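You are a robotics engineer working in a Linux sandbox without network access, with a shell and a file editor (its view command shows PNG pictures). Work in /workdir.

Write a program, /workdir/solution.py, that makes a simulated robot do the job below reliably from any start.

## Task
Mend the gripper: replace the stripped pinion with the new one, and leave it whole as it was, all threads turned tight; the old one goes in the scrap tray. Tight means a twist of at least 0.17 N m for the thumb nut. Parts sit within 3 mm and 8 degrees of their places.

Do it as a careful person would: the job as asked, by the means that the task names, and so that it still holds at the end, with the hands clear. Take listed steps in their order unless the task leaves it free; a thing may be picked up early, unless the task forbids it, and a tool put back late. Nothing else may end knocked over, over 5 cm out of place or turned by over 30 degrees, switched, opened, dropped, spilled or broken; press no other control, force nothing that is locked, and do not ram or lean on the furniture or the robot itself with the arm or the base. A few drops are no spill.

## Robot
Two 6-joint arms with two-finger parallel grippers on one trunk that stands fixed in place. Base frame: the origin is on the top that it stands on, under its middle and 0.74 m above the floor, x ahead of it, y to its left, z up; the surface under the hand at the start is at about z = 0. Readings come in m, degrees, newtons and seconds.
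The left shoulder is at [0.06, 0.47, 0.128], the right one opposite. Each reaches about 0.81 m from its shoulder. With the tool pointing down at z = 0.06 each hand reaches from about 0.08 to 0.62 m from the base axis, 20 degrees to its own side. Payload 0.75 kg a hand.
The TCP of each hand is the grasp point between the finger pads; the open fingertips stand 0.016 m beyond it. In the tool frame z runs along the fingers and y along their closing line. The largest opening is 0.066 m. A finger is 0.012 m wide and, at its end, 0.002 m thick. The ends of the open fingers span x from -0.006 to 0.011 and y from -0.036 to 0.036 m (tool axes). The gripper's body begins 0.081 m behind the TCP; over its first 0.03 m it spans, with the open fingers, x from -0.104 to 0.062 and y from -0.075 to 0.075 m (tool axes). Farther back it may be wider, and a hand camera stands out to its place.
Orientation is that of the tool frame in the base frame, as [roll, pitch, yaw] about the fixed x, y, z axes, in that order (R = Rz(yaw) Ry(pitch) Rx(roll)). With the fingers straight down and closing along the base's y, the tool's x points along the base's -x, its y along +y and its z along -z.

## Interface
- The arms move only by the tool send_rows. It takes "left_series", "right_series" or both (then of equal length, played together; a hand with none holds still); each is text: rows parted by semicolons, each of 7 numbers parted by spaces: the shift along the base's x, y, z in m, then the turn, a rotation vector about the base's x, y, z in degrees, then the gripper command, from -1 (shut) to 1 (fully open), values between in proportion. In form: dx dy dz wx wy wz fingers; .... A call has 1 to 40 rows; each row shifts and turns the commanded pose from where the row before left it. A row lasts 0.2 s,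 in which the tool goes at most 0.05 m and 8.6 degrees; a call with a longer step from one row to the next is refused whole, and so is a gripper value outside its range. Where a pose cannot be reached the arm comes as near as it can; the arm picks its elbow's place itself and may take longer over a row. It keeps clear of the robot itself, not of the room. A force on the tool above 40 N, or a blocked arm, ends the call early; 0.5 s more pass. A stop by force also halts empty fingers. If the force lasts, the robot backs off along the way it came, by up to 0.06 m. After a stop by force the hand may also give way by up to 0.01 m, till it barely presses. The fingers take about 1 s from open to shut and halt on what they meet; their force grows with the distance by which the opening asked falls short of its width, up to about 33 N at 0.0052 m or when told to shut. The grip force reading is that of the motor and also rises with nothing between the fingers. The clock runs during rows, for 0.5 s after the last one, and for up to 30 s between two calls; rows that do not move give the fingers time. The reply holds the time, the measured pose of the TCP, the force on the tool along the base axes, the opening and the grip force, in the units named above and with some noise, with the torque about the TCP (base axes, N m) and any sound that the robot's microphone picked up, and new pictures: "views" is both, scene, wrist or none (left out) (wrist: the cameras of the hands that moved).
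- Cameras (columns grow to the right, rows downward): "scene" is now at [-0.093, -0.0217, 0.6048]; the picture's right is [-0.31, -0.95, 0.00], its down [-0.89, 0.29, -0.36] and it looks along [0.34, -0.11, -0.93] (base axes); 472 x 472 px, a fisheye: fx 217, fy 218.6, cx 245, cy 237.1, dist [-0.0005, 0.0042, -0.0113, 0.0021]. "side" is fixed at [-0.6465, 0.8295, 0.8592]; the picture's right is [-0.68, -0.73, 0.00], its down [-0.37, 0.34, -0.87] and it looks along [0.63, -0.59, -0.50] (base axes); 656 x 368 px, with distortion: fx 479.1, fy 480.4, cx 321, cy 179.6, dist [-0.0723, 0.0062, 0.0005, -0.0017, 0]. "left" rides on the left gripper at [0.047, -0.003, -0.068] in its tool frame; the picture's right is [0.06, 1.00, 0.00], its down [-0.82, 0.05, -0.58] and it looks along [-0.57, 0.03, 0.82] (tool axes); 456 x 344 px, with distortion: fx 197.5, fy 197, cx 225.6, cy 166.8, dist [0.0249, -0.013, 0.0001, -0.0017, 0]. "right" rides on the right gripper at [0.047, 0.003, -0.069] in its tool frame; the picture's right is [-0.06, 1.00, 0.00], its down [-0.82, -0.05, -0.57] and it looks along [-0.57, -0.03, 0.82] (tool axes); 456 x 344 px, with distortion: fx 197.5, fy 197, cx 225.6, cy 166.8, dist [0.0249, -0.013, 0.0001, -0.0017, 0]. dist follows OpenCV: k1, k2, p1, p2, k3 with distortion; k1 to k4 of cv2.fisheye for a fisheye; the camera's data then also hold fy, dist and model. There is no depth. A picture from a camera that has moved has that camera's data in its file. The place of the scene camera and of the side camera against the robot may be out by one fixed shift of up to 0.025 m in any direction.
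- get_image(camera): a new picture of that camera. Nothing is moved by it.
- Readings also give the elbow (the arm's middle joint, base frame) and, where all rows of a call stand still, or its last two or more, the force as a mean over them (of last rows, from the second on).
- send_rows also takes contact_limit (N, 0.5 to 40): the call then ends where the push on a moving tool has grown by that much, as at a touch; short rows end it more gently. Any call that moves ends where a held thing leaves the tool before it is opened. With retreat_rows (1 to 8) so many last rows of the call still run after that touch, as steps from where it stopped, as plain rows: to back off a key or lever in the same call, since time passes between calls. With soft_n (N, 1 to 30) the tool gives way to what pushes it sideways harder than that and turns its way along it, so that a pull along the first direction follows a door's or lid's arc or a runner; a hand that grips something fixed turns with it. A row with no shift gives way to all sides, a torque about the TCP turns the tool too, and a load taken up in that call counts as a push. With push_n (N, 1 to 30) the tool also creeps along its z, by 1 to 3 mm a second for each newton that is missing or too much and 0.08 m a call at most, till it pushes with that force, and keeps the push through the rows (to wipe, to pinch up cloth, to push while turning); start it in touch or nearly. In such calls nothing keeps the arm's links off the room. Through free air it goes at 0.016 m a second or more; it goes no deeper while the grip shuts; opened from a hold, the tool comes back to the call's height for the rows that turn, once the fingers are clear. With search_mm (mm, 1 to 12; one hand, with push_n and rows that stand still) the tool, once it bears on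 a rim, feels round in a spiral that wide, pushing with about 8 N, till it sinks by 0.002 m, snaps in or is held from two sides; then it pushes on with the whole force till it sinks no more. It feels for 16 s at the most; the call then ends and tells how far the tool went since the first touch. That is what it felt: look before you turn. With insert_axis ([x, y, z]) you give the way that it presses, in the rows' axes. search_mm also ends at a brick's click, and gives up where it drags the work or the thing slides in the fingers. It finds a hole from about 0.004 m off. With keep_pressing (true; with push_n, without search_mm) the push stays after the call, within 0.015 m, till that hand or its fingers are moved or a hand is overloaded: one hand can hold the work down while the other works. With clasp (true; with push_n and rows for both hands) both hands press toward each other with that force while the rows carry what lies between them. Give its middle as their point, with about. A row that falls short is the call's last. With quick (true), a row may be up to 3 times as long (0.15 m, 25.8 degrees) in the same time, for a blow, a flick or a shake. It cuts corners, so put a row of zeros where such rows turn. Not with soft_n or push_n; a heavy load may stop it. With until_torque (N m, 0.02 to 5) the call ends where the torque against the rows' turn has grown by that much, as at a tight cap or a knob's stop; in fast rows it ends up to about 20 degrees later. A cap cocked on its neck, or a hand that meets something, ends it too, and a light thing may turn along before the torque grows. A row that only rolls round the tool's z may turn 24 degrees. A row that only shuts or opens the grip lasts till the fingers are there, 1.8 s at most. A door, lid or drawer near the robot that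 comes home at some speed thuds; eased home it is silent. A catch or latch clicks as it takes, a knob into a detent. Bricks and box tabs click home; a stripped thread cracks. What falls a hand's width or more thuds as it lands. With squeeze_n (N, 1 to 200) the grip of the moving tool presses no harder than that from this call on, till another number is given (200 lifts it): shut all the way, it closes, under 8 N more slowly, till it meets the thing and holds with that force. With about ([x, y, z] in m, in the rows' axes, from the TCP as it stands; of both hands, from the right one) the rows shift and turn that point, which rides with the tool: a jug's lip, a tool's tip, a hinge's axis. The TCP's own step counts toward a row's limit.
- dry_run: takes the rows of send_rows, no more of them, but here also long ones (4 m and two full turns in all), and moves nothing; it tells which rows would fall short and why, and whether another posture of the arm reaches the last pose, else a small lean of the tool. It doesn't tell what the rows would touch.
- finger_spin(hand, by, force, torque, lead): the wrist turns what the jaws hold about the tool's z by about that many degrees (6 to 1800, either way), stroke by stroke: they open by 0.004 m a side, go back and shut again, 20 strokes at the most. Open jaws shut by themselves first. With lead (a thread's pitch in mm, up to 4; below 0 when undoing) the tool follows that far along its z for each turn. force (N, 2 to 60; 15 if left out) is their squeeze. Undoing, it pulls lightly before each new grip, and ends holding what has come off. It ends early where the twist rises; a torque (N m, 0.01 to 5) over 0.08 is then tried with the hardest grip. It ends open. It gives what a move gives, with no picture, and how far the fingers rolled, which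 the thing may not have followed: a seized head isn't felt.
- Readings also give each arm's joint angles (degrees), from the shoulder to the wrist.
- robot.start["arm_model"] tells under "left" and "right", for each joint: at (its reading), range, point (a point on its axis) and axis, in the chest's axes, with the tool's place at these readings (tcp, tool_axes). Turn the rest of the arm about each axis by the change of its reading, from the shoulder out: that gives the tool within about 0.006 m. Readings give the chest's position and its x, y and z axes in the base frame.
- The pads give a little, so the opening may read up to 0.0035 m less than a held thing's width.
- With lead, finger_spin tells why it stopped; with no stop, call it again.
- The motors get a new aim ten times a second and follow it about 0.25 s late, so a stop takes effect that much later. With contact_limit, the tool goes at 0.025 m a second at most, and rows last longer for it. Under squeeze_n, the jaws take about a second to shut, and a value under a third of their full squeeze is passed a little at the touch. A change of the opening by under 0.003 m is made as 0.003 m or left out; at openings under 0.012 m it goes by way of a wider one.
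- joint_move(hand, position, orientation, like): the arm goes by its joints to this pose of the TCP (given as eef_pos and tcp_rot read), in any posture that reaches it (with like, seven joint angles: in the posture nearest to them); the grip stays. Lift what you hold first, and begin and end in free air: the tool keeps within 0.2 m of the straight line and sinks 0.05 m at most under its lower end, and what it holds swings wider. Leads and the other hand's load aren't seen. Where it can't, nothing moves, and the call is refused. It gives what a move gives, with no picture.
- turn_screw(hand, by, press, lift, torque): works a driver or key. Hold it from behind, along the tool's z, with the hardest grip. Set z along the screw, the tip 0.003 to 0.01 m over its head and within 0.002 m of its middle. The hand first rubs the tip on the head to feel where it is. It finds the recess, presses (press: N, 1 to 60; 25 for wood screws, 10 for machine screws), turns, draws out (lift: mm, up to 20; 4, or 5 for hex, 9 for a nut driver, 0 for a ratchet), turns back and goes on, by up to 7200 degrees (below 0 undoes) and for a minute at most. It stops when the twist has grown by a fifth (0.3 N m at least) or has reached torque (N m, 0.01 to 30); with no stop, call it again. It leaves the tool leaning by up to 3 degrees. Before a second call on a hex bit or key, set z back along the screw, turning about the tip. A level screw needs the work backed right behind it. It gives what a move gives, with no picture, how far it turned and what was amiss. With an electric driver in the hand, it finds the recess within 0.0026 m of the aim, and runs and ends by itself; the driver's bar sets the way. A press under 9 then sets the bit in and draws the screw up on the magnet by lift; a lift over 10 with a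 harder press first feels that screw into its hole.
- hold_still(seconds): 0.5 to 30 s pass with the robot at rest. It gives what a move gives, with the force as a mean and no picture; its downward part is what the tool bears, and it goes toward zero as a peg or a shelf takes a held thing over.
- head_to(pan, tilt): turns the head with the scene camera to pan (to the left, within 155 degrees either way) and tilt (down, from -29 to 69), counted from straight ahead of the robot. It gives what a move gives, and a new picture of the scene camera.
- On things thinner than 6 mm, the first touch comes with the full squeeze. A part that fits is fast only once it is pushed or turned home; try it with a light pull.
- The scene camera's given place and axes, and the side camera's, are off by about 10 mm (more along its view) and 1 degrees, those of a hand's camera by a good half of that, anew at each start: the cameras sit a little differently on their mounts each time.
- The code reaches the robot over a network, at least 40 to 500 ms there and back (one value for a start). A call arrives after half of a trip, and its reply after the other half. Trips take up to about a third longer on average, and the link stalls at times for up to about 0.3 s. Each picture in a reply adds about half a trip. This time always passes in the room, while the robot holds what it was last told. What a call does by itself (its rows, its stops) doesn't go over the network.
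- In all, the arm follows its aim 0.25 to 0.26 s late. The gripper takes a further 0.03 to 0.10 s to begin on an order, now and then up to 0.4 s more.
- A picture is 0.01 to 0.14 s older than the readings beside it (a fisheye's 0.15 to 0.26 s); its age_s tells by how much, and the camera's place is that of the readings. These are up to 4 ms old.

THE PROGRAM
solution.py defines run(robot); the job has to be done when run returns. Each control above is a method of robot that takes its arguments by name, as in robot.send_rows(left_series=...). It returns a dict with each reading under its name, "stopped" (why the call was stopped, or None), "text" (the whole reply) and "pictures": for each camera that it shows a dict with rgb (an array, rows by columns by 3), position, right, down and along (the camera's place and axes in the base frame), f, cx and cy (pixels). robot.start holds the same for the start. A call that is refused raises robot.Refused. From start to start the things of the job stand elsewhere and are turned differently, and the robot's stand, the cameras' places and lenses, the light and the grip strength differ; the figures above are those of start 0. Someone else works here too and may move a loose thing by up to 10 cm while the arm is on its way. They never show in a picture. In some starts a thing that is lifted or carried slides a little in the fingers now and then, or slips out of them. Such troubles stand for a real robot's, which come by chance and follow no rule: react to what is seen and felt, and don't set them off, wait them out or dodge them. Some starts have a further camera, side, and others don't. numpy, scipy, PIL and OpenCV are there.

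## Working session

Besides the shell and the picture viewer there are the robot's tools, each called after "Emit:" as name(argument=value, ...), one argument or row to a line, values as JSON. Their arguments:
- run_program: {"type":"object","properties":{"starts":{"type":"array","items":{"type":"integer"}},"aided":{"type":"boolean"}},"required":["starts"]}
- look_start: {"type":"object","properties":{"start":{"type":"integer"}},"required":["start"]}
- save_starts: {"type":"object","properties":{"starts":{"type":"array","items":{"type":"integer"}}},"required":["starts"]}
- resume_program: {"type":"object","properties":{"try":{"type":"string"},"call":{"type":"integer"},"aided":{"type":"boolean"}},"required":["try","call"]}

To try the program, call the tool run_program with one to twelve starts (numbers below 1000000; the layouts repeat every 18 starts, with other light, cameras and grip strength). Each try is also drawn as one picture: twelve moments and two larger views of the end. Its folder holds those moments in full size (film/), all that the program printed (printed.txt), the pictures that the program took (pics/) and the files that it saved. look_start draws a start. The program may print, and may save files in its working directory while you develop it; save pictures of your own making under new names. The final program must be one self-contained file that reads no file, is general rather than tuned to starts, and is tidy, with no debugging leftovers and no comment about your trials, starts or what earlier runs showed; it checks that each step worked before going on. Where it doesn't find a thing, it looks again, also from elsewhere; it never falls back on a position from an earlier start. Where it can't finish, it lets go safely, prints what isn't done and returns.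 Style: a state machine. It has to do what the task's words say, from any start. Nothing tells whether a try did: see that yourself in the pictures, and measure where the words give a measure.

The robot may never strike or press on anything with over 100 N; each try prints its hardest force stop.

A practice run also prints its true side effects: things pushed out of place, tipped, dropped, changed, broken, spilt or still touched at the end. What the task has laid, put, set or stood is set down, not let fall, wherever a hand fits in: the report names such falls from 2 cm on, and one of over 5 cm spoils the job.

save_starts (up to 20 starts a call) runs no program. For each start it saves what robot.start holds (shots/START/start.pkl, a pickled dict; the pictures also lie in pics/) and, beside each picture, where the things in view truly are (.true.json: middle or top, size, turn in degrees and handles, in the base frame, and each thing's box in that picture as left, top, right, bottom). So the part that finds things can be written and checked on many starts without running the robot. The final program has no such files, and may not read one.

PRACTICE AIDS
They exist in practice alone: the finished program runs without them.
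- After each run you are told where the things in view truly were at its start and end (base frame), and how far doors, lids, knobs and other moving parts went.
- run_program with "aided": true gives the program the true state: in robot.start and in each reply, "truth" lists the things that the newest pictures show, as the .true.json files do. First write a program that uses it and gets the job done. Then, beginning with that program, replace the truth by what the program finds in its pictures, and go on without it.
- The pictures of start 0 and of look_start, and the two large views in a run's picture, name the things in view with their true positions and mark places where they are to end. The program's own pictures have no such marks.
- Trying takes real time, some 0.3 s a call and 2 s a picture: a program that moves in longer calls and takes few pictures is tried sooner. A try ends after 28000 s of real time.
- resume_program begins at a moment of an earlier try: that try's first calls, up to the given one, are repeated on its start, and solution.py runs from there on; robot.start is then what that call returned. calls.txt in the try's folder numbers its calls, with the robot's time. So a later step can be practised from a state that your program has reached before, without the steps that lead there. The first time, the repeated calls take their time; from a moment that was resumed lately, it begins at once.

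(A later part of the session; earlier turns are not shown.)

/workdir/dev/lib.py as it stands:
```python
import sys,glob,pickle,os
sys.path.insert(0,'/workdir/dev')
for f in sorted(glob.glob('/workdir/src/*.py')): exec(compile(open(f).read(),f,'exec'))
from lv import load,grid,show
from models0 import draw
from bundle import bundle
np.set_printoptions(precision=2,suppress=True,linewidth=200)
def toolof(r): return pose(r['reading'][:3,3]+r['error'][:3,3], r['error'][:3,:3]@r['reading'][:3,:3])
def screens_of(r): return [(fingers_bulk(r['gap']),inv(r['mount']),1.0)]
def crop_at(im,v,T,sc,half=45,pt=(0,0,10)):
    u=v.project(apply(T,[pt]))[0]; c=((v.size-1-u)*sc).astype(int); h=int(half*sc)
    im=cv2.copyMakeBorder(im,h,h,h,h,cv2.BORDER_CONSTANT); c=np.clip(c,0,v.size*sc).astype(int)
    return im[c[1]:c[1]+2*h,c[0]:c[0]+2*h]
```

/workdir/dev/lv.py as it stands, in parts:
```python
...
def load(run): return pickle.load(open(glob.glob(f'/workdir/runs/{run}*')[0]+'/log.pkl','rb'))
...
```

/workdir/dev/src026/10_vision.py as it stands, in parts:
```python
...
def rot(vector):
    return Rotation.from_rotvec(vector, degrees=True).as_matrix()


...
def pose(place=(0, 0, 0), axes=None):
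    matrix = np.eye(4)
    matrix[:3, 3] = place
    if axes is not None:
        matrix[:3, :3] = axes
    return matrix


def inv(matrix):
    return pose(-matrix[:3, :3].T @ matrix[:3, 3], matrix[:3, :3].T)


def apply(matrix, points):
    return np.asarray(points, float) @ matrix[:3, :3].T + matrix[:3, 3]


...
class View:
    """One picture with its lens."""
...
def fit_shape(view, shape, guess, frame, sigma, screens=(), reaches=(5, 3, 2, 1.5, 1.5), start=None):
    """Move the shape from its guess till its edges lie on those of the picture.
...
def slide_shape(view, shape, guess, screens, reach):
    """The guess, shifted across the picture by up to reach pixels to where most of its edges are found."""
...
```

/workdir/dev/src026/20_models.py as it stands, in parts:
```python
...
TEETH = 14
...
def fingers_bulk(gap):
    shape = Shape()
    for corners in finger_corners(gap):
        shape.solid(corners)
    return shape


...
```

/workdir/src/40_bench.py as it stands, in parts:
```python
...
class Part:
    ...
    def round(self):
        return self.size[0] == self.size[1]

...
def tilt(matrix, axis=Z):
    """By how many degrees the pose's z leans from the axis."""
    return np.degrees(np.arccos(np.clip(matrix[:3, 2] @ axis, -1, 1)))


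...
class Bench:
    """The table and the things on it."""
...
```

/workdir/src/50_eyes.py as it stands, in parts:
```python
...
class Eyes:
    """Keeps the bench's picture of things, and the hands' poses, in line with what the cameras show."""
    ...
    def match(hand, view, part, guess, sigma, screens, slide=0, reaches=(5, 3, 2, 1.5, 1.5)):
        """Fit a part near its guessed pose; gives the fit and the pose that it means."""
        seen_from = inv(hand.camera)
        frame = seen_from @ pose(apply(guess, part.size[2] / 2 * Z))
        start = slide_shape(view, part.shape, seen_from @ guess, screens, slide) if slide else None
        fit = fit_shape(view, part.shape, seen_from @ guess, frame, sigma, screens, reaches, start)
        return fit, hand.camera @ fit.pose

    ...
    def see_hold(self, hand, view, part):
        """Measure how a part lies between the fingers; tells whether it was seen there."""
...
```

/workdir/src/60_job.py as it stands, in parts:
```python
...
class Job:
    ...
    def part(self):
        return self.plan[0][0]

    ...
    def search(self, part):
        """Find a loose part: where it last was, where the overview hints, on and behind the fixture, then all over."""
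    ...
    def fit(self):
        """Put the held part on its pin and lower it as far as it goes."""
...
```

```bash
cd /workdir; f=runs/028_start410/log.txt; a=$(grep -n "STATE.* fit new" $f | head -1 | cut -d: -f1); b=$(grep -n "STATE.* park new" $f | head -1 | cut -d: -f1); sed -n "$((a-12)),${b}p" $f | grep -v "^  look\|track" | sed "s/('brass.*//; s/np.int64//g" | cut -c1-150 | head -120
```

```text
    truth [('new pinio', [93, 261, 10], 26.0, 0), ('bridge pl', [305, -419, 4], -90.0, 0), ('thumb nut', [289, -313, 10], -34.0, 0), ('thumb nut', [22
    see_again new pinion True [((0.55), (239))] 1 at [ 92.33 254.37  -0.98] tilt 1.2 yaw 40.7 0.1s
    t 1324.6 l p [ 94.1 255.3  25.8] r [ 0.6 -0.6 -2.2] gap 16.3 gf 32.7 F [-0.3, 3.6, 0.0] tw -0.06 q5 73.1 
STATE 25 lift new pinion seat t 1324.6 calls 659
    t 1326.2 l p [ 94.5 256.7  30.4] r [ 0.8 -0.6 -2.2] gap 16.3 gf 32.7 F [0.6, -1.7, -11.1] tw 0.03 q5 73.3 
    t 1327.8 l p [ 94.3 256.3  34.7] r [ 0.8 -0.6 -2.1] gap 16.3 gf 32.8 F [0.9, -1.8, -10.3] tw 0.02 q5 73.4 
    t 1330.0 l p [ 94.3 257.1  52.7] r [ 0.9 -0.5 -2.2] gap 16.3 gf 32.8 F [-0.2, -2.3, -5.2] tw -0.08 q5 73.3 
STATE 26 carry new pinion seat t 1330.0 calls 662
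    truth [('new pinio', [94, 263, 37], 26.0, 0), ('bridge pl', [305, -419, 4], -90.0, 0), ('thumb nut', [289, -313, 10], -34.0, 0), ('thumb nut', [22
    see_hold new pinion True [((0.56), (161)), ((0.56), (160)), ((0.55), (157))] 4 hold [ 1.12  0.33 27.99] [  0.2   -0.53 -44.16] 0.1s
STATE 27 fit new pinion seat t 1330.0 calls 663
    t 1331.1 l p [ 94.  257.   52.8] r [ 0.9 -0.4 -2.2] gap 16.3 gf 32.6 F [0.1, -2.2, -2.8] tw -0.02 q5 73.3 
    t 1333.5 l p [ 92.5 257.4 127.5] r [ 1.  -0.3 -2.2] gap 16.3 gf 32.9 F [-0.8, 1.3, -5.5] tw -0.02 q5 74.5 
    t 1335.9 l p [ 93.3 258.  206. ] r [ 0.8 -0.3 -1.9] gap 16.3 gf 32.8 F [-0.6, -0.2, -3.3] tw -0.03 q5 75.2 
    t 1338.3 l p [112.6 131.6 207.5] r [  0.7   0.4 -17.5] gap 16.3 gf 32.7 F [0.5, 0.0, -0.9] tw 0.01 q5 59.8 
    t 1340.5 l p [125.8  28.2 204.3] r [  0.6   0.5 -30.8] gap 16.3 gf 33.7 F [-0.6, 0.4, -1.9] tw -0.02 q5 47.6 
    t 1342.7 l p [143.2 -74.4 213.4] r [ -5.5  -2.9 -43.2] gap 16.3 gf 33.0 F [-2.7, 16.4, -5.5] tw 0.01 q5 35.9 
    t 1344.5 l p [142.3 -78.4 192.5] r [ -3.5  -2.  -43.2] gap 16.3 gf 32.6 F [1.9, -10.5, 6.0] tw -0.07 q5 36.0 
    truth [('new pinio', [140, -76, 176], -12.0, 5), ('bridge pl', [305, -419, 4], -90.0, 0), ('thumb nut', [289, -313, 10], -34.0, 0), ('thumb nut', 
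    see_hold new pinion True [((0.47), (136)), ((0.45), (130)), ((0.36), (105))] 4 hold [ 1.24  0.34 28.39] [  0.49   0.47 -45.01] 0.1s
    t 1347.8 l p [143.  -78.5 156.8] r [  0.   -0.9 -44.5] gap 16.3 gf 32.9 F [3.2, -22.7, 7.7] tw 0.01 q5 34.1 
    truth [('new pinio', [141, -72, 141], -14.0, 1), ('bridge pl', [305, -419, 4], -90.0, 0), ('thumb nut', [289, -313, 10], -34.0, 0), ('thumb nut', 
    see_hold new pinion True [((0.56), (164)), ((0.53), (154)), ((0.52), (151))] 4 hold [ 2.28  0.02 26.73] [  0.98   0.6  -44.86] 0.1s
    t 1350.1 l p [142.5 -77.3 146.2] r [  0.6  -0.6 -43.9] gap 16.3 gf 33.1 F [-0.6, 1.1, -3.1] tw 0.00 q5 34.6 
    truth [('new pinio', [140, -71, 130], -14.0, 1), ('bridge pl', [305, -419, 4], -90.0, 0), ('thumb nut', [289, -313, 10], -34.0, 0), ('thumb nut', 
    see_hold new pinion True [((0.5), (144)), ((0.48), (140)), ((0.47), (138))] 4 hold [ 2.86 -0.17 25.76] [  1.02   0.92 -44.16] 0.1s
    t 1353.1 l p [143.1 -76.6 149.8] r [  0.5  -1.1 -43.7] gap 16.3 gf 33.6 F [-0.8, 6.6, -3.6] tw 0.02 q5 35.0 
    t 1355.7 l p [143.7 -77.  145. ] r [  1.3  -0.6 -43.1] gap 16.3 gf 33.4 F [-1.5, 11.0, -7.6] tw 0.01 q5 35.5 
    t 1357.3 l p [144.1 -77.6 145.2] r [  0.9  -0.8 -43.1] gap 16.3 gf 33.1 F [3.7, -23.6, 2.4] tw 0.04 q5 35.5 
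    t 1359.0 l p [144.2 -77.8 145.7] r [  0.8  -0.9 -43.1] gap 16.3 gf 32.9 F [0.4, -9.1, -1.6] tw 0.04 q5 35.5 
    t 1360.6 l p [144.1 -78.2 143.6] r [  0.5  -1.  -43.1] gap 16.3 gf 33.2 F [4.7, -30.5, 6.5] tw 0.01 q5 35.5 
    t 1362.2 l p [144.  -77.9 143.6] r [  0.2  -1.2 -43.1] gap 16.3 gf 32.8 F [3.9, -30.6, 8.0] tw 0.06 q5 35.4 
    truth [('new pinio', [142, -72, 127], -13.0, 1), ('bridge pl', [305, -419, 4], -90.0, 0), ('thumb nut', [289, -313, 10], -34.0, 0), ('thumb nut', 
    see_hold new pinion True [((0.51), (146)), ((0.49), (143)), ((0.49), (142))] 4 hold [ 3.   -0.3  25.84] [  1.43   1.54 -44.11] 0.1s
    t 1364.2 l p [144.3 -78.5 147.7] r [ -0.2  -1.6 -43.2] gap 16.3 gf 32.6 F [0.2, 3.2, -0.3] tw -0.03 q5 35.4 
    t 1366.0 l p [143.8 -78.  156. ] r [ -0.3  -1.6 -43.3] gap 16.3 gf 32.8 F [-5.2, 30.6, -9.0] tw 0.02 q5 35.4 
    truth [('new pinio', [141, -72, 140], -13.0, 1), ('bridge pl', [305, -419, 4], -90.0, 0), ('thumb nut', [289, -313, 10], -34.0, 0), ('thumb nut', 
    see_hold new pinion True [((0.49), (143)), ((0.48), (139)), ((0.35), (103))] 4 hold [ 2.8  -0.3  26.19] [  1.48   1.56 -44.16] 0.1s
    t 1368.0 l p [144.2 -75.8 165.8] r [  0.9  -2.2 -43.4] gap 16.3 gf 32.9 F [-3.6, 20.7, -8.6] tw -0.00 q5 35.3 
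    truth [('new pinio', [142, -71, 151], -13.0, 2), ('bridge pl', [305, -419, 4], -90.0, 0), ('thumb nut', [289, -313, 10], -34.0, 0), ('thumb nut', 
    see_hold new pinion True [((0.48), (141)), ((0.48), (140)), ((0.47), (138))] 4 hold [ 2.51 -0.36 27.13] [  1.01   2.91 -44.22] 0.1s
    t 1370.6 l p [142.6 -76.6 147.8] r [  1.1  -2.8 -43.5] gap 16.3 gf 32.8 F [-1.3, 10.2, -6.4] tw -0.05 q5 35.5 
    truth [('new pinio', [141, -70, 131], -13.0, 3), ('bridge pl', [305, -419, 4], -90.0, 0), ('thumb nut', [289, -313, 10], -34.0, 0), ('thumb nut', 
    see_hold new pinion True [((0.56), (162)), ((0.55), (161)), ((0.55), (160))] 4 hold [ 2.62 -0.47 26.64] [  1.56   2.41 -43.5 ] 0.1s
    t 1372.7 l p [142.8 -77.2 144. ] r [  1.1  -2.9 -43.7] gap 16.3 gf 33.1 F [5.7, -33.0, 6.0] tw -0.03 q5 35.5 
    t 1374.3 l p [142.4 -77.2 143.2] r [  0.9  -3.  -43.7] gap 16.3 gf 32.5 F [4.8, -30.8, 6.1] tw -0.03 q5 35.5 
    t 1375.9 l p [142.2 -77.2 143.1] r [  0.8  -3.  -43.8] gap 16.3 gf 33.0 F [3.2, -18.9, 3.2] tw -0.06 q5 35.5 
    t 1377.5 l p [141.4 -76.5 142. ] r [  0.6  -3.1 -43.8] gap 16.3 gf 32.8 F [3.4, -18.5, 2.9] tw -0.04 q5 35.5 
    t 1379.0 l p [141.2 -76.1 141.6] r [  0.5  -3.3 -43.8] gap 16.3 gf 33.1 F [1.4, -14.6, 2.6] tw -0.03 q5 35.5 
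    truth [('new pinio', [140, -70, 125], -13.0, 3), ('bridge pl', [305, -419, 4], -90.0, 0), ('thumb nut', [289, -313, 10], -34.0, 0), ('thumb nut', 
    see_hold new pinion True [((0.58), (170)), ((0.58), (168)), ((0.57), (164))] 4 hold [ 2.6  -0.44 26.42] [  1.91   1.97 -43.71] 0.1s
    t 1381.1 l p [141.3 -76.9 149.1] r [ -0.   -3.8 -44.1] gap 16.3 gf 33.3 F [-1.7, 17.3, -5.0] tw -0.04 q5 35.5 
    t 1382.7 l p [141.3 -77.5 153.8] r [ -0.1  -3.8 -44.1] gap 16.3 gf 32.9 F [-3.3, 28.8, -8.8] tw 0.02 q5 35.5 
    truth [('new pinio', [139, -72, 137], -13.0, 3), ('bridge pl', [305, -419, 4], -90.0, 0), ('thumb nut', [289, -313, 10], -34.0, 0), ('thumb nut', 
    see_hold new pinion True [((0.5), (146)), ((0.49), (143)), ((0.47), (137))] 4 hold [ 2.17 -0.53 27.46] [  2.19   2.37 -43.63] 0.1s
    t 1384.9 l p [142.9 -75.9 155.7] r [  0.5  -3.2 -42.7] gap 16.3 gf 32.6 F [4.6, -31.3, 6.6] tw -0.01 q5 36.4 
    truth [('new pinio', [141, -70, 139], -12.0, 3), ('bridge pl', [305, -419, 4], -90.0, 0), ('thumb nut', [289, -313, 10], -34.0, 0), ('thumb nut', 
    see_hold new pinion True [((0.52), (152)), ((0.51), (147)), ((0.5), (145))] 4 hold [ 2.12 -0.59 27.19] [  2.28   2.06 -43.37] 0.1s
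    t 1387.4 l p [143.3 -77.1 156.2] r [  1.7  -2.4 -42.7] gap 16.3 gf 33.0 F [0.3, 4.8, -0.6] tw 0.02 q5 36.4 
    truth [('new pinio', [141, -71, 140], -12.0, 2), ('bridge pl', [305, -419, 4], -90.0, 0), ('thumb nut', [289, -313, 10], -34.0, 0), ('thumb nut', 
    see_hold new pinion True [((0.49), (143)), ((0.48), (141)), ((0.48), (141))] 4 hold [ 2.71 -0.55 27.39] [  1.59   4.32 -43.92] 0.1s
    t 1390.4 l p [141.8 -76.  145.5] r [  1.8  -4.1 -43.3] gap 16.3 gf 32.9 F [-3.2, 16.2, -7.5] tw 0.02 q5 35.9 
    t 1393.0 l p [143.3 -77.7 146.8] r [  1.7  -4.4 -43.2] gap 16.3 gf 32.7 F [1.2, -8.6, 2.4] tw -0.02 q5 35.9 
    t 1395.7 l p [143.4 -77.3 150.3] r [  1.3  -4.4 -43.2] gap 16.3 gf 33.4 F [0.2, -6.3, 2.9] tw 0.06 q5 35.9 
    t 1398.2 l p [143.  -76.  149.3] r [  1.5  -4.5 -43.3] gap 16.3 gf 32.8 F [-4.1, 19.0, -7.3] tw 0.05 q5 35.9 
    t 1399.9 l p [143.6 -75.8 148.5] r [  1.1  -4.8 -43.1] gap 16.3 gf 33.0 F [2.8, -22.5, 1.2] tw -0.01 q5 36.2 
    t 1401.5 l p [143.6 -76.2 147.5] r [  1.1  -4.8 -43.1] gap 16.3 gf 33.0 F [4.1, -23.3, 3.4] tw 0.01 q5 36.2 
    t 1403.1 l p [143.5 -76.4 145.1] r [  1.   -4.7 -43.1] gap 16.3 gf 33.3 F [4.3, -29.5, 5.9] tw -0.02 q5 36.2 
    t 1404.7 l p [143.5 -76.4 144.1] r [  0.9  -4.8 -43.1] gap 16.3 gf 33.2 F [1.9, -13.2, 0.1] tw 0.00 q5 36.2 
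    t 1406.3 l p [143.6 -77.2 143.6] r [  0.5  -5.  -43.2] gap 16.3 gf 32.3 F [4.0, -28.2, 8.3] tw -0.04 q5 36.2 
    truth [('new pinio', [142, -71, 127], -12.0, 5), ('bridge pl', [305, -419, 4], -90.0, 0), ('thumb nut', [289, -313, 10], -34.0, 0), ('thumb nut', 
    see_hold new pinion True [((0.48), (141)), ((0.48), (140)), ((0.46), (136))] 4 hold [ 2.69 -0.5  27.35] [  1.86   3.79 -44.42] 0.1s
    t 1408.3 l p [143.1 -76.9 147.9] r [  0.2  -5.1 -43.4] gap 16.3 gf 33.2 F [-2.9, 16.5, -7.6] tw 0.05 q5 36.1 
    t 1409.9 l p [144.1 -77.6 154.4] r [  0.1  -5.4 -43.3] gap 16.3 gf 32.6 F [-4.4, 27.6, -8.6] tw 0.02 q5 36.2 
    truth [('new pinio', [143, -72, 138], -12.0, 5), ('bridge pl', [305, -419, 4], -90.0, 0), ('thumb nut', [289, -313, 10], -34.0, 0), ('thumb nut', 
    see_hold new pinion True [((0.51), (150)), ((0.51), (149)), ((0.51), (148))] 4 hold [ 2.63 -0.44 26.3 ] [  2.37   1.95 -44.42] 0.1s
    t 1411.9 l p [142.9 -75.8 161.8] r [  0.1  -3.3 -43.7] gap 16.3 gf 32.5 F [-0.6, -0.7, -1.1] tw -0.03 q5 35.4 
    truth [('new pinio', [141, -70, 145], -12.0, 3), ('bridge pl', [305, -419, 4], -90.0, 0), ('thumb nut', [289, -313, 10], -34.0, 0), ('thumb nut', 
    see_hold new pinion True [((0.54), (158)), ((0.54), (156)), ((0.52), (150))] 4 hold [ 2.05 -0.46 26.43] [  2.84   0.43 -44.08] 0.1s
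    t 1414.3 l p [143.  -77.5 146.4] r [  1.   -1.3 -43.1] gap 16.3 gf 33.1 F [3.7, -26.9, 6.3] tw 0.00 q5 35.7 
    truth [('new pinio', [141, -71, 130], -12.0, 1), ('bridge pl', [305, -419, 4], -90.0, 0), ('thumb nut', [289, -313, 10], -34.0, 0), ('thumb nut', 
    see_hold new pinion True [((0.56), (163)), ((0.53), (154)), ((0.52), (153))] 4 hold [ 2.84 -0.38 26.37] [  1.6    2.83 -44.6 ] 0.1s
    t 1417.4 l p [143.3 -73.7 147.9] r [  1.5  -2.9 -43.6] gap 16.3 gf 32.5 F [-0.8, 1.2, -1.6] tw -0.01 q5 35.4 
    t 1420.0 l p [144.6 -75.8 145.3] r [  1.5  -2.8 -44. ] gap 16.3 gf 33.5 F [3.0, -22.7, 6.5] tw -0.01 q5 34.9 
    t 1422.6 l p [142.8 -74.6 147.4] r [  1.8  -2.8 -43.6] gap 16.3 gf 33.2 F [-2.3, 14.9, -7.5] tw -0.04 q5 35.5 
    t 1424.2 l p [143.2 -75.3 147.9] r [  1.4  -3.1 -43.6] gap 16.3 gf 33.4 F [4.6, -33.8, 6.1] tw -0.02 q5 35.5 
    t 1425.8 l p [143.1 -75.2 146.4] r [  1.4  -3.2 -43.6] gap 16.3 gf 32.8 F [4.3, -28.6, 4.9] tw 0.02 q5 35.5 
    t 1427.4 l p [142.9 -75.7 142.8] r [  1.2  -3.1 -43.6] gap 16.3 gf 33.2 F [3.9, -30.5, 6.3] tw -0.00 q5 35.5 
    t 1429.0 l p [142.4 -75.9 142.1] r [  1.   -3.1 -43.7] gap 16.3 gf 32.2 F [3.8, -29.1, 6.5] tw -0.02 q5 35.5 
    t 1430.6 l p [141.4 -75.8 139.6] r [  1.   -3.1 -43.8] gap 16.3 gf 32.9 F [3.5, -27.6, 5.8] tw -0.00 q5 35.5 
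    t 1432.2 l p [141.5 -76.  135.5] r [  1.2  -3.1 -43.8] gap 16.3 gf 33.1 F [3.1, -29.3, 4.5] tw -0.00 q5 35.5 
    t 1433.8 l p [141.3 -75.8 130.9] r [  1.2  -3.1 -43.8] gap 16.3 gf 33.2 F [3.1, -31.1, 5.9] tw -0.00 q5 35.5 
    t 1435.5 l p [141.6 -75.9 128.7] r [  1.   -3.1 -43.7] gap 16.3 gf 33.2 F [5.3, -30.8, 3.6] tw -0.02 q5 35.5 
    t 1437.1 l p [141.6 -75.8 127.1] r [  1.   -3.2 -43.7] gap 16.3 gf 33.0 F [3.8, -30.4, 5.5] tw -0.02 q5 35.5 
    t 1438.7 l p [141.5 -76.1 126. ] r [  0.9  -3.3 -43.7] gap 16.3 gf 32.2 F [3.8, -29.7, 5.2] tw -0.02 q5 35.5 
    t 1440.3 l p [141.5 -75.9 125. ] r [  0.6  -3.4 -43.7] gap 16.3 gf 32.8 F [3.5, -28.0, 6.1] tw -0.00 q5 35.5 
    truth [('new pinio', [140, -70, 109], -13.0, 3), ('bridge pl', [305, -419, 4], -90.0, 0), ('thumb nut', [289, -313, 10], -34.0, 0), ('thumb nut', 
    see_hold new pinion True [((0.53), (153)), ((0.53), (153)), ((0.52), (153))] 4 hold [ 2.88 -0.48 26.94] [  1.19   4.2  -44.78] 0.1s
    t 1442.2 l p [141.5 -75.9 130.2] r [  0.4  -3.7 -44.1] gap 16.3 gf 33.5 F [0.7, -2.7, -3.7] tw 0.02 q5 35.7 
    t 1443.8 l p [141.4 -75.9 139.6] r [  0.6  -3.8 -44. ] gap 16.3 gf 32.6 F [-4.6, 30.3, -7.9] tw 0.01 q5 35.8 
    t 1445.4 l p [141.3 -78.2 145.9] r [  0.3  -3.9 -44. ] gap 16.3 gf 33.0 F [-3.0, 27.1, -7.8] tw -0.02 q5 35.8 
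    t 1447.0 l p [141.4 -77.7 147.8] r [  0.5  -3.7 -44. ] gap 16.3 gf 33.0 F [-3.7, 15.8, -5.1] tw 0.01 q5 35.8 
    t 1448.6 l p [141.4 -77.1 155.6] r [  0.3  -3.8 -44. ] gap 16.3 gf 32.7 F [-1.7, 15.4, -4.4] tw 0.01 q5 35.8 
    truth [('new pinio', [139, -72, 139], -12.0, 3), ('bridge pl', [305, -419, 4], -90.0, 0), ('thumb nut', [289, -313, 10], -34.0, 0), ('thumb nut', 
    see_hold new pinion True [((0.46), (135)), ((0.45), (134)), ((0.33), (102))] 4 hold [ 3.17 -0.46 27.07] [  1.25   4.45 -45.29] 0.1s
    t 1450.7 l p [139.7 -76.8 164.8] r [  1.   -5.  -44.7] gap 16.3 gf 33.6 F [-0.1, 9.5, -3.4] tw -0.01 q5 34.9 
    truth [('new pinio', [138, -71, 148], -13.0, 4), 
    see_hold new pinion True [((0.45), (131)), ((0.44), (129)), ((0.44), (128))] 4 hold [ 2.91 -0.52 26.84] [  1.83   3.56 -44.99] 0.1s
    t 1453.5 l p [140.2 -76.4 154.3] r [  1.3  -3.8 -44.1] gap 16.3 gf 33.4 F [-3.0, 15.9, -4.3] tw 0.04 q5 35.3 
    truth [('new pinio', [139, -71, 138], -13.0, 4), ('bridge pl', [305, -419, 4], -90.0, 0), ('thumb nut', [289, -313, 10], -34.0, 0), ('thumb nut', 
    see_hold new pinion True [((0.48), (141)), ((0.48), (141)), ((0.48), (139))] 4 hold [ 2.51 -0.51 27.5 ] [  2.09   3.42 -45.07] 0.1s
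    t 1456.5 l p [140.8 -76.8 150.8] r [  1.6  -3.7 -44.2] gap 16.3 gf 32.5 F [1.8, -10.9, 2.8] tw -0.01 q5 35.2 
    t 1459.2 l p [141.3 -76.4 149.7] r [  1.8  -3.6 -44.3] gap 16.3 gf 32.6 F [-2.6, 20.1, -8.6] tw -0.02 q5 35.1 
    t 1461.8 l p [140.2 -75.7 150.8] r [  1.6  -3.9 -44.3] gap 16.3 gf 33.3 F [1.4, -10.3, 4.2] tw -0.01 q5 35.2 
    t 1464.4 l p [139.7 -75.5 146.1] r [  2.4  -3.3 -44.1] gap 16.3 gf 33.3 F [-2.9, 15.9, -8.9] tw 0.02 q5 35.4 
    t 1467.0 l p [140.5 -75.1 150.5] r [  1.7  -3.4 -44.3] gap 16.3 gf 33.4 F [-2.9, 20.7, -8.0] tw -0.03 q5 35.1 
    t 1468.6 l p [140.9 -75.3 146.7] r [  1.7  -3.5 -44.3] gap 16.3 gf 32.5 F [3.5, -30.4, 5.4] tw 0.03 q5 35.1 
    t 1470.2 l p [141.  -75.7 147. ] r [  1.5  -3.7 -44.3] gap 16.3 gf 33.1 F [2.6, -18.0, 2.7] tw -0.00 q5 35.1 
    t 1471.8 l p [141.  -76.  142.4] r [  1.6  -3.6 -44.3] gap 16.3 gf 33.1 F [5.0, -32.3, 5.8] tw -0.03 q5 35.1 
    t 1473.4 l p [141.  -77.  141.9] r [  1.4  -3.7 -44.3] gap 16.3 gf 32.8 F [3.9, -25.0, 4.8] tw -0.00 q5 35.1 
```

```bash
cd /workdir; cat > dev/ft.py <<'E'
import re,glob,sys,pickle,numpy as np
for run in sorted(sum((glob.glob(f'/workdir/runs/{r}_*') for r in sys.argv[1:]),[])):
    try: S=pickle.load(open(run+'/snaps.pkl','rb'))
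    except Exception: continue
    out=[];cur=None
    for l in open(run+'/log.txt'):
        if l.startswith('STATE'):
            w=l.split(); t=float(w[-3])
            if cur: out.append(f"{cur['h']}:{t-cur['t']:.0f}s F{cur['F']:.0f} ->{w[2]}"); cur=None
            if w[2]=='fit' and w[3]=='new': cur=dict(t=t,F=0,h='?')
        m=re.match(r'\s+t [\d.]+ (\w) p .* F \[(.*?)\]',l)
        if m and cur: cur['h']=m.group(1); cur['F']=max(cur['F'],np.linalg.norm(eval(m.group(2))))
    f=S[-1]['fixture']
    if f is not None: print(run[-12:],f[:2,3].round(),out)
E
python3 dev/ft.py 017 018 019 020 021 026 028 | sort -k3 | awk '{print}' | grep -- "-[0-9]*\.\]"
```

```text
021_start218 [185.  -7.] ['l:52s F22 ->release']
020_start200 [184.  -7.] ['l:60s F24 ->release']
017_start110 [183.  -7.] ['r:87s F23 ->release']
020_start201 [188. -19.] ['l:56s F22 ->release']
017_start111 [187. -19.] ['l:67s F22 ->release']
021_start201 [188. -20.] ['l:44s F27 ->release']
026_start319 [191. -24.] ['l:24s F25 ->recover']
021_start211 [191. -24.] ['l:59s F22 ->release']
017_start103 [188. -24.] ['l:62s F22 ->release']
019_start121 [191. -24.] []
021_start214 [202. -30.] ['l:56s F20 ->release']
026_start322 [202. -30.] []
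017_start106 [199. -31.] ['l:68s F21 ->release']
028_start412 [202. -31.] ['l:74s F19 ->release']
017_start108 [140. -68.] ['l:201s F35 ->release']
020_start198 [140. -68.] ['l:77s F38 ->release']
017_start105 [133. -69.] ['l:179s F32 ->recover', 'l:50s F32 ->release']
028_start411 [131. -69.] ['l:74s F33 ->release']
021_start213 [132. -69.] ['l:80s F32 ->release']
026_start321 [132. -70.] ['l:38s F26 ->recover']
019_start123 [130. -71.] []
017_start100 [139. -72.] ['l:167s F34 ->release']
026_start316 [140. -72.] ['l:24s F25 ->recover']
028_start406 [140. -72.] ['l:281s F37 ->park', 'l:64s F34 ->release']
020_start208 [140. -72.] ['l:63s F35 ->release']
019_start118 [140. -72.] []
017_start104 [142. -74.] ['l:184s F33 ->recover', 'l:176s F33 ->recover', 'l:122s F33 ->release']
028_start410 [141. -75.] ['l:234s F35 ->park', 'l:55s F33 ->release']
026_start320 [141. -75.] ['l:28s F30 ->recover']
021_start212 [142. -75.] ['l:58s F33 ->release']
019_start122 [142. -75.] []
```

```bash
cd /workdir; cat > dev/ho.py <<'E'
"""replay see_hold over the looks of each fit; compare with the truth"""
exec(open('/workdir/dev/lib.py').read())
from collections import defaultdict
class FH:
    def __init__(s,r): s.mount=r['mount']; s.gap=r['gap']
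    def screens(s): return [(fingers_bulk(s.gap), inv(s.mount), 1.0)]
def old(hand,view,part): return Eyes.see_hold(None,hand,view,part)
def make(sig,margin):
  def new(hand,view,part):
    seen_from, screens = inv(hand.mount), hand.screens()
    frame = seen_from @ pose(apply(part.hold, part.size[2] / 2 * Z))
    guess, spin = seen_from @ part.hold, 6 if part.round else 1
    fits = [fit_shape(view, part.shape, seen_from @ part.anchor, frame, (sig[0], sig[1], spin, sig[2], sig[3], sig[2]), screens, (3, 2, 1.5, 1.5), guess)]
    if fits[0].support < 0.6:
        for angle in (0, 9, -9) if part.spins == TEETH else (0,):
            turned = guess @ pose(axes=rot(angle * Z))
            fits.append(fit_shape(view, part.shape, turned, frame, (1, 10, spin, 6, 0.7, 6), screens, start=slide_shape(view, part.shape, turned, screens, 16)))
    best = max(fits, key=lambda fit: fit.support+margin*(fit is fits[0]))
    if best.support > 0.36:
        part.hold = hand.mount @ best.pose
        if best is not fits[0]: part.anchor=part.hold
    return best.support > 0.36
  return new
V={'old':old,'a':make((0.7,3,2.5,0.5),0.0),'b':make((0.7,3,2.5,0.5),0.08),'c':make((0.3,0.7,1.0,0.2),0.08),'d':make((0.15,0.25,0.5,0.1),0.08)}
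E_=defaultdict(list)
for run in sorted(sum((glob.glob(f'/workdir/runs/{r}') for r in sys.argv[1:]),[])):
    L=pickle.load(open(run+'/log.pkl','rb')); seqs=[];cur=None
    for r in L:
        f=[x for x in r['fits'] if x[0]=='see_hold']
        if not f: continue
        if r['tag']=='carry': cur=[r]; seqs.append(cur)
        elif r['tag']=='fit' and cur is not None: cur.append(r)
    ftrue=next(np.array(t['centre'][:2])*1000 for r in L if r.get('truth') for t in r['truth'] if t['name']=='bridge plate')
    for seq in seqs:
        if len(seq)<2: continue
        i=next(i for i,p in enumerate(seq[0]['bench']['parts']) if p[0]=='hand'); B=Bench(); part=B.parts[i]
        views=[View(r['picture']) for r in seq]
        for name,fn in V.items():
            part.hold=part.anchor=seq[0]['bench']['parts'][i][3]
            for r,v in zip(seq,views):
                ok=fn(FH(r),v,part)
                if r['tag']!='fit' or not r.get('truth'): continue
                W=r['tool']@part.hold; mid=apply(W,part.size[2]/2*Z)-np.r_[r['bench']['fixture'][:2,3]-ftrue,0]
                t=min(r['truth'],key=lambda t:np.linalg.norm(np.array(t.get('centre',(9,9,9)))*1000-mid))
                d=mid-np.array(t['centre'])*1000
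                if np.linalg.norm(d)<8 and mid[2]<150: E_[part.name[-6:],name].append((np.hypot(*d[:2]),abs(d[2]),abs(tilt(W)-t['tilt']),not ok))
for k in sorted(E_):
    a=np.array(E_[k]); print(k,len(a),'xy',np.percentile(a[:,0],[50,90,99]),'z',np.percentile(a[:,1],[50,90,99]),'tilt',np.percentile(a[:,2],[50,90,99]),'fail',a[:,3].sum())
E
export OPENBLAS_NUM_THREADS=1; python3 dev/ho.py '021_*' > /tmp/o1 2>&1 & python3 dev/ho.py '028_*'; wait; cat /tmp/o1
```

```text
(' plate', 'a') 36 xy [0.45 0.69 0.86] z [0.33 0.71 1.03] tilt [0.27 0.69 0.88] fail 0.0
(' plate', 'b') 36 xy [0.45 0.69 0.86] z [0.33 0.71 1.03] tilt [0.27 0.69 0.88] fail 0.0
(' plate', 'c') 36 xy [0.46 0.68 0.86] z [0.34 0.73 0.99] tilt [0.29 0.73 0.88] fail 0.0
(' plate', 'd') 36 xy [0.48 0.78 1.27] z [0.26 0.76 0.92] tilt [0.31 0.77 0.95] fail 0.0
(' plate', 'old') 36 xy [0.45 0.69 0.86] z [0.33 0.71 1.04] tilt [0.32 0.73 0.87] fail 0.0
('bush', 'a') 40 xy [0.94 1.32 1.54] z [1.52 2.25 2.6 ] tilt [2.49 3.69 4.13] fail 0.0
('bush', 'b') 40 xy [0.94 1.32 1.57] z [1.53 2.25 2.59] tilt [2.49 3.74 4.14] fail 0.0
('bush', 'c') 40 xy [0.88 1.26 1.56] z [1.41 2.11 2.43] tilt [2.27 3.67 4.84] fail 0.0
('bush', 'd') 40 xy [0.79 1.27 1.69] z [1.42 2.01 2.37] tilt [2.12 3.7  4.86] fail 0.0
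('bush', 'old') 40 xy [0.96 1.35 1.55] z [1.55 2.31 2.63] tilt [2.6  3.74 4.09] fail 0.0
('mb nut', 'a') 63 xy [0.5  1.28 1.81] z [0.33 0.82 1.16] tilt [0.55 3.59 4.6 ] fail 0.0
('mb nut', 'b') 63 xy [0.5  1.32 1.81] z [0.31 0.82 1.21] tilt [0.55 3.6  4.6 ] fail 0.0
('mb nut', 'c') 63 xy [0.52 1.21 1.8 ] z [0.35 0.83 1.24] tilt [0.72 3.39 4.28] fail 0.0
('mb nut', 'd') 63 xy [0.55 1.23 1.79] z [0.25 0.74 1.16] tilt [0.69 3.45 4.17] fail 0.0
('mb nut', 'old') 63 xy [0.5  1.23 1.8 ] z [0.35 0.89 1.32] tilt [0.53 3.7  4.72] fail 0.0
('pinion', 'a') 90 xy [0.42 0.7  0.96] z [0.61 1.16 1.68] tilt [1.26 2.34 3.35] fail 0.0
('pinion', 'b') 89 xy [0.43 0.75 1.  ] z [0.5  1.08 1.61] tilt [0.81 2.07 3.4 ] fail 0.0
('pinion', 'c') 89 xy [0.41 0.68 0.86] z [0.61 1.33 1.63] tilt [1.13 1.85 2.76] fail 0.0
('pinion', 'd') 89 xy [0.45 0.74 0.87] z [0.69 1.2  1.63] tilt [1.14 1.91 2.95] fail 0.0
('pinion', 'old') 89 xy [0.43 0.75 1.07] z [0.55 1.14 1.72] tilt [1.32 2.35 3.41] fail 0.0
(' plate', 'a') 36 xy [0.39 0.57 0.76] z [0.21 0.64 1.  ] tilt [0.32 0.72 0.92] fail 0.0
(' plate', 'b') 36 xy [0.39 0.57 0.76] z [0.21 0.64 1.  ] tilt [0.32 0.72 0.92] fail 0.0
(' plate', 'c') 36 xy [0.4  0.57 0.76] z [0.23 0.67 1.  ] tilt [0.29 0.66 0.92] fail 0.0
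(' plate', 'd') 36 xy [0.41 0.56 0.76] z [0.19 0.69 1.01] tilt [0.3  0.68 0.87] fail 0.0
(' plate', 'old') 36 xy [0.39 0.58 0.76] z [0.2  0.64 0.99] tilt [0.26 0.66 0.82] fail 0.0
('bush', 'a') 36 xy [0.87 1.48 1.85] z [1.4  2.27 2.7 ] tilt [2.48 3.72 3.95] fail 0.0
('bush', 'b') 36 xy [0.87 1.48 1.79] z [1.4  2.27 2.65] tilt [2.47 3.76 3.83] fail 0.0
('bush', 'c') 36 xy [0.73 1.41 1.84] z [1.35 2.11 2.68] tilt [2.15 3.7  4.34] fail 0.0
('bush', 'd') 36 xy [0.65 1.33 1.85] z [1.15 2.   2.71] tilt [2.1  3.7  4.29] fail 0.0
('bush', 'old') 36 xy [0.91 1.51 1.86] z [1.4  2.36 2.72] tilt [2.52 3.76 3.81] fail 0.0
('mb nut', 'a') 57 xy [0.63 1.45 2.11] z [0.27 1.03 1.44] tilt [0.66 4.04 4.79] fail 0.0
('mb nut', 'b') 56 xy [0.57 1.17 1.9 ] z [0.26 0.91 1.09] tilt [0.66 3.59 4.7 ] fail 0.0
('mb nut', 'c') 56 xy [0.58 1.13 1.92] z [0.29 0.84 1.1 ] tilt [0.66 3.31 4.87] fail 0.0
('mb nut', 'd') 56 xy [0.51 1.13 1.87] z [0.3  0.72 1.04] tilt [0.76 3.03 4.85] fail 0.0
('mb nut', 'old') 58 xy [0.55 1.35 2.01] z [0.32 1.17 1.44] tilt [0.61 4.15 4.84] fail 0.0
('pinion', 'a') 40 xy [0.52 0.82 1.09] z [0.56 1.35 1.86] tilt [1.6  2.8  3.53] fail 0.0
('pinion', 'b') 40 xy [0.5  0.71 1.09] z [0.5  1.35 1.57] tilt [1.42 2.43 3.04] fail 0.0
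('pinion', 'c') 40 xy [0.51 0.65 0.95] z [0.48 1.05 1.27] tilt [1.34 2.13 3.34] fail 1.0
('pinion', 'd') 40 xy [0.5  0.73 1.04] z [0.52 1.1  1.55] tilt [1.19 2.11 3.38] fail 1.0
('pinion', 'old') 40 xy [0.53 0.83 1.06] z [0.7  1.4  1.85] tilt [1.62 2.76 3.26] fail 0.0
```

```bash
cd /workdir; cat > /tmp/z.py <<'E'
import re,sys
for run in sys.argv[1:]:
    on=False;out=[]
    for l in open(f'/workdir/runs/{run}/log.txt'):
        if l.startswith('STATE'):
            w=l.split(); on=w[2]=='fit' and w[3]=='new'
            if on: out.append('\n   FIT')
        m=re.search(r"\('new pinio', \[(.*?)\], (.*?), (.*?)\)",l)
        if on and m:
            x,y,z=eval(m.group(1)); out.append(f"{z}" + (f"({x-140},{y+70};{m.group(3)})" if z<135 else ''))
    print(run,' '.join(out))
E
python3 /tmp/z.py 028_start410 028_start406 028_start411 017_start100 017_start104 017_start105 017_start108 020_start198 021_start213
```

```text
028_start410 
   FIT 176 141 130(0,-1;1) 127(2,-2;1) 140 151 131(1,0;3) 125(0,0;3) 137 139 140 127(2,-1;5) 138 145 130(1,-1;1) 109(0,0;3) 139 148 138 110(0,0;3) 135 143 134(0,-3;3) 125(0,-1;3) 139 151 128(1,-2;3) 127(0,-6;3) 
   FIT 178 143 129(0,1;1) 84(0,0;0)
028_start406 
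   FIT 180 144 128(1,0;2) 101(0,0;2) 138 143 134(-1,-2;1) 127(1,-6;1) 141 151 133(3,-3;0) 127(3,-6;1) 140 149 134(1,-2;1) 127(3,-5;1) 141 147 139 141 142 153 137 138 145 151 136 127(3,-10;2) 
   FIT 178 137 129(1,0;2) 88(0,0;2) 84(0,0;0)
028_start411 
   FIT 172 144 130(2,1;1) 84(0,0;0)
017_start100 
   FIT 167 138 129(1,-1;2) 127(0,-1;2) 135 137 133(-1,-1;1) 125(1,-1;2) 132(1,-2;2) 144 128(3,0;2) 125(0,-1;2) 132(1,-1;2) 136 131(1,1;1) 84(0,0;1)
017_start104 
   FIT 168 134(-1,1;1) 129(0,-2;1) 127(0,-1;1) 133(0,0;1) 141 127(-1,0;2) 126(0,-1;2) 132(0,-2;2) 143 126(1,-1;2) 130(1,-1;2) 136 145 125(0,1;2) 129(1,0;2) 138 145 128(0,0;1) 129(-1,0;2) 132(-1,0;2) 143 127(-2,-1;2) 128(-1,-2;2) 134(0,-2;2) 146 126(1,0;1) 127(0,-3;2) 
   FIT 161 134(-1,-1;2) 132(0,0;2) 125(0,0;2) 132(1,-1;2) 142 126(0,-1;2) 126(0,-1;2) 132(1,-1;2) 146 125(1,0;2) 131(1,-1;2) 133(1,-1;2) 141 127(0,1;2) 129(0,0;2) 135 144 122(0,0;1) 123(0,0;2) 134(0,-1;2) 147 128(-1,-1;2) 127(-1,-2;2) 133(-1,-2;2) 143 126(0,-1;1) 127(0,-3;2) 
   FIT 185 128(-1,2;1) 126(0,-1;2) 131(0,0;2) 134(0,0;2) 145 125(0,0;2) 125(0,0;2) 134(0,-1;2) 144 129(0,-1;2) 125(1,0;2) 134(1,0;2) 145 126(0,0;2) 97(0,0;2) 92(0,0;2) 91(0,0;2) 84(0,0;1)
017_start105 
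   FIT 161 140 126(0,1;2) 129(0,0;2) 134(1,0;2) 142 126(-1,1;2) 132(0,-1;2) 136 141 128(2,0;2) 121(0,0;2) 131(1,-1;1) 140 126(0,0;2) 129(1,1;2) 138 141 124(0,0;2) 129(0,0;2) 136 142 124(0,0;2) 126(0,-1;2) 134(0,-1;2) 145 126(1,-1;2) 127(1,-2;2) 
   FIT 165 135 128(1,0;1) 84(0,0;0)
017_start108 
   FIT 178 142 132(-1,2;4) 114(0,0;5) 133(0,1;5) 140 128(0,0;1) 120(0,0;2) 134(-1,0;2) 143 133(2,1;2) 128(1,1;1) 135 143 131(0,-1;2) 107(0,0;2) 130(0,0;2) 143 130(-1,2;1) 84(0,0;1)
020_start198 
   FIT 183 137 125(0,1;2) 85(0,0;2)
021_start213 
   FIT 180 137 127(1,1;2) 85(0,0;2)
```

```bash
cd /workdir; f=runs/028_start407/log.txt; a=$(grep -n "STATE.* pick_up new" $f | head -1 | cut -d: -f1); b=$(grep -n "STATE.* fit new" $f | head -1 | cut -d: -f1); sed -n "${a},${b}p" $f | grep -v "^  look\|track\|^    t " | sed "s/('brass.*//; s/('bridge.*//; s/np.int64//g" | cut -c1-150 | head -80; echo; f=runs/028_start405/log.txt; a=$(grep -n "TROUBLE" $f | head -1 | cut -d: -f1);  sed -n "$((a-22)),$((a+40))p" $f | grep -v "^  look\|track\|^    t " | sed "s/('new pi.*('thumb nut', \[176/(/; s/np.int64//g" | cut -c1-250
```

```text
STATE 24 pick_up new pinion seat t 1191.6 calls 586
    truth [('new pinio', [154, 132, 10], -170.0, 0), 
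    see_again new pinion True [((0.72), (330))] 1 at [149.1  136.92  -3.28] tilt 0.5 yaw 176.6 0.1s
    truth [('new pinio', [154, 132, 10], -170.0, 0), 
    see_again new pinion True [((0.86), (320))] 1 at [148.65 136.58  -3.74] tilt 0.9 yaw 176.8 0.1s
    truth [('new pinio', [154, 132, 10], -170.0, 0), 
    see_again new pinion True [((0.72), (324))] 1 at [143.76 135.38  -1.45] tilt 0.9 yaw 176.0 0.1s
    truth [('new pinio', [154, 132, 10], -170.0, 0), 
    see_again new pinion True [((0.72), (334))] 1 at [142.41 134.7    0.47] tilt 0.9 yaw 175.7 0.1s
    truth [('new pinio', [154, 132, 10], -170.0, 0), 
    see_again new pinion True [((0.73), (292))] 1 at [141.9  134.5   -0.01] tilt 1.1 yaw 175.5 0.1s
STATE 25 lift new pinion seat t 1243.1 calls 613
STATE 26 carry new pinion seat t 1248.8 calls 616
    truth [('new pinio', [150, 132, 42], -169.0, 2), 
    see_hold new pinion True [((0.8), (171))] 1 hold [-7.95  0.1  23.64] [ 29.49 -31.83 -82.74] 0.0s
STATE 27 park new pinion seat t 1248.8 calls 617
    truth [('new pinio', [110, 173, 60], 133.0, 3), 
    see_hold new pinion True [((0.74), (154))] 1 hold [-7.95  0.13 23.5 ] [ 29.74 -32.21 -82.9 ] 0.0s
    truth [('new pinio', [114, 172, 10], 135.0, 0), 
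    see_again new pinion True [((0.78), (311))] 1 at [111.28 187.03  -3.64] tilt 2.3 yaw 122.5 0.1s
STATE 28 pick_up new pinion seat t 1290.0 calls 640
    truth [('new pinio', [114, 172, 10], 135.0, 0), 
    see_again new pinion True [((0.34), (186))] 1 at [135.89 185.89  -4.28] tilt 2.9 yaw 113.6 0.1s
    truth [('new pinio', [114, 172, 10], 135.0, 0), 
    see_again new pinion False [((0.26), (135))] 1 at [135.89 185.89  -4.28] tilt 2.9 yaw 113.6 0.1s
TROUBLE pick_up Trouble("the new pinion isn't where it was")
STATE 29 recover new pinion seat t 1320.3 calls 654
STATE 30 locate new pinion seat t 1327.7 calls 657
STATE 31 pick_up new pinion seat t 1327.7 calls 657
    truth [('new pinio', [114, 172, 10], 135.0, 0), 
    spot new pinion True [((0.91), (337)), ((0.9), (333)), ((0.9), (333))] 309 at [133.93 183.39  -0.3 ] tilt 2.9 yaw 99.8 6.3s
    truth [('new pinio', [114, 172, 10], 135.0, 0), 
    spot new pinion True [((0.78), (194)), ((0.77), (190)), ((0.77), (190))] 244 at [126.99 181.04   0.36] tilt 3.5 yaw 47.1 3.9s
    truth [('new pinio', [114, 172, 10], 135.0, 0), 
    see_again new pinion True [((0.95), (327))] 1 at [124.22 185.79  -2.71] tilt 3.1 yaw 47.2 0.1s
    truth [('new pinio', [114, 172, 10], 135.0, 0), 
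    see_again new pinion True [((0.95), (315))] 1 at [120.73 184.01  -2.55] tilt 2.8 yaw 46.5 0.1s
    truth [('new pinio', [114, 172, 10], 135.0, 0), 
    see_again new pinion True [((0.91), (339))] 1 at [118.7  183.37  -1.11] tilt 3.0 yaw 46.2 0.1s
    truth [('new pinio', [114, 172, 10], 135.0, 0), 
    see_again new pinion True [((0.79), (297))] 1 at [117.56 182.75  -0.75] tilt 2.8 yaw 45.9 0.1s
STATE 32 lift new pinion seat t 1393.1 calls 687
STATE 33 carry new pinion seat t 1398.7 calls 690
    truth [('new pinio', [112, 173, 36], 135.0, 1), 
    see_hold new pinion True [((0.71), (161))] 1 hold [-3.86 -0.04 27.93] [  0.15 -19.77  -0.1 ] 0.0s
STATE 34 park new pinion seat t 1398.7 calls 691
    truth [('new pinio', [22, 151, 57], 149.0, 3), 
    see_hold new pinion True [((0.61), (139))] 1 hold [-4.01  0.05 28.26] [  0.13 -19.9   -0.34] 0.0s
    truth [('new pinio', [22, 149, 10], 150.0, 0), 
    see_again new pinion True [((0.9), (341))] 1 at [ 28.08 158.22  -1.69] tilt 2.6 yaw 60.7 0.1s
STATE 35 pick_up new pinion seat t 1436.8 calls 713
    truth [('new pinio', [22, 149, 10], 150.0, 0), 
    see_again new pinion True [((0.79), (358))] 1 at [ 18.83 153.47  -4.54] tilt 0.3 yaw 60.2 0.1s
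    truth [('new pinio', [22, 149, 10], 150.0, 0), 
    see_again new pinion True [((0.67), (333))] 1 at [ 19.43 154.07  -4.38] tilt 1.0 yaw 59.9 0.1s
    truth [('new pinio', [22, 149, 10], 150.0, 0), 
    see_again new pinion True [((0.68), (347))] 1 at [ 18.16 153.84  -2.81] tilt 0.9 yaw 59.4 0.1s
    truth [('new pinio', [22, 149, 10], 150.0, 0), 
    see_again new pinion True [((0.62), (292))] 1 at [ 17.32 154.29  -1.57] tilt 1.4 yaw 59.0 0.1s
    truth [('new pinio', [22, 149, 10], 150.0, 0), 
    see_again new pinion True [((0.66), (279))] 1 at [ 17.17 154.28  -1.81] tilt 1.4 yaw 58.7 0.1s
STATE 36 lift new pinion seat t 1476.9 calls 737
STATE 37 carry new pinion seat t 1482.4 calls 740
    truth [('new pinio', [22, 151, 40], 150.0, 1), 
    see_hold new pinion True [((0.69), (203))] 1 hold [ 3.01  0.06 24.78] [  0.2   -0.51 -51.63] 0.0s
STATE 38 fit new pinion seat t 1482.4 calls 741

    see_on_pin far thumb nut True [((0.7), (122)), ((0.68), (118)), ((0.67), (117))] 3 rise -0.32 0.0s
STATE 50 pick_up near thumb nut seat t 1766.6 calls 976
    truth [(, 30, 124], -115.0, 0), ('stripped ', [220, -175, 14], -50.0, 0)]
    see_again near thumb nut True [((0.96), (143))] 1 at [ 107.22 -211.98    1.8 ] tilt 5.0 yaw 89.8 0.1s
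    truth [(, 30, 124], -115.0, 0), ('stripped ', [220, -175, 14], -50.0, 0)]
    see_again near thumb nut True [((0.82), (143))] 1 at [ 108.4  -212.6     0.68] tilt 4.5 yaw 89.4 0.1s
    truth [(, 30, 124], -115.0, 0), ('stripped ', [220, -175, 14], -50.0, 0)]
    see_again near thumb nut False [((0.0), (0))] 1 at [ 108.4  -212.6     0.68] tilt 4.5 yaw 89.4 0.1s
TROUBLE pick_up Trouble("the near thumb nut isn't where it was")
STATE 51 recover near thumb nut seat t 1785.1 calls 989
STATE 52 locate near thumb nut seat t 1794.8 calls 993
STATE 53 pick_up near thumb nut seat t 1794.8 calls 993
    truth [(, 30, 124], -115.0, 0), ('stripped ', [220, -175, 14], -50.0, 0)]
    spot near thumb nut True [((0.96), (170)), ((0.95), (169)), ((0.95), (168))] 673 at [143.82 -47.58  89.25] tilt 93.5 yaw 77.9 6.6s
    truth [(, 30, 124], -115.0, 0), ('stripped ', [220, -175, 14], -50.0, 0)]
    spot near thumb nut False [((0.89), (33)), ((0.83), (39)), ((0.82), (42))] 238 at [143.82 -47.58  89.25] tilt 93.5 yaw 77.9 2.5s
    truth [(, 30, 124], -115.0, 0), ('stripped ', [220, -175, 14], -50.0, 0)]
    spot near thumb nut False [] 0 at [143.82 -47.58  89.25] tilt 93.5 yaw 77.9 0.3s
```

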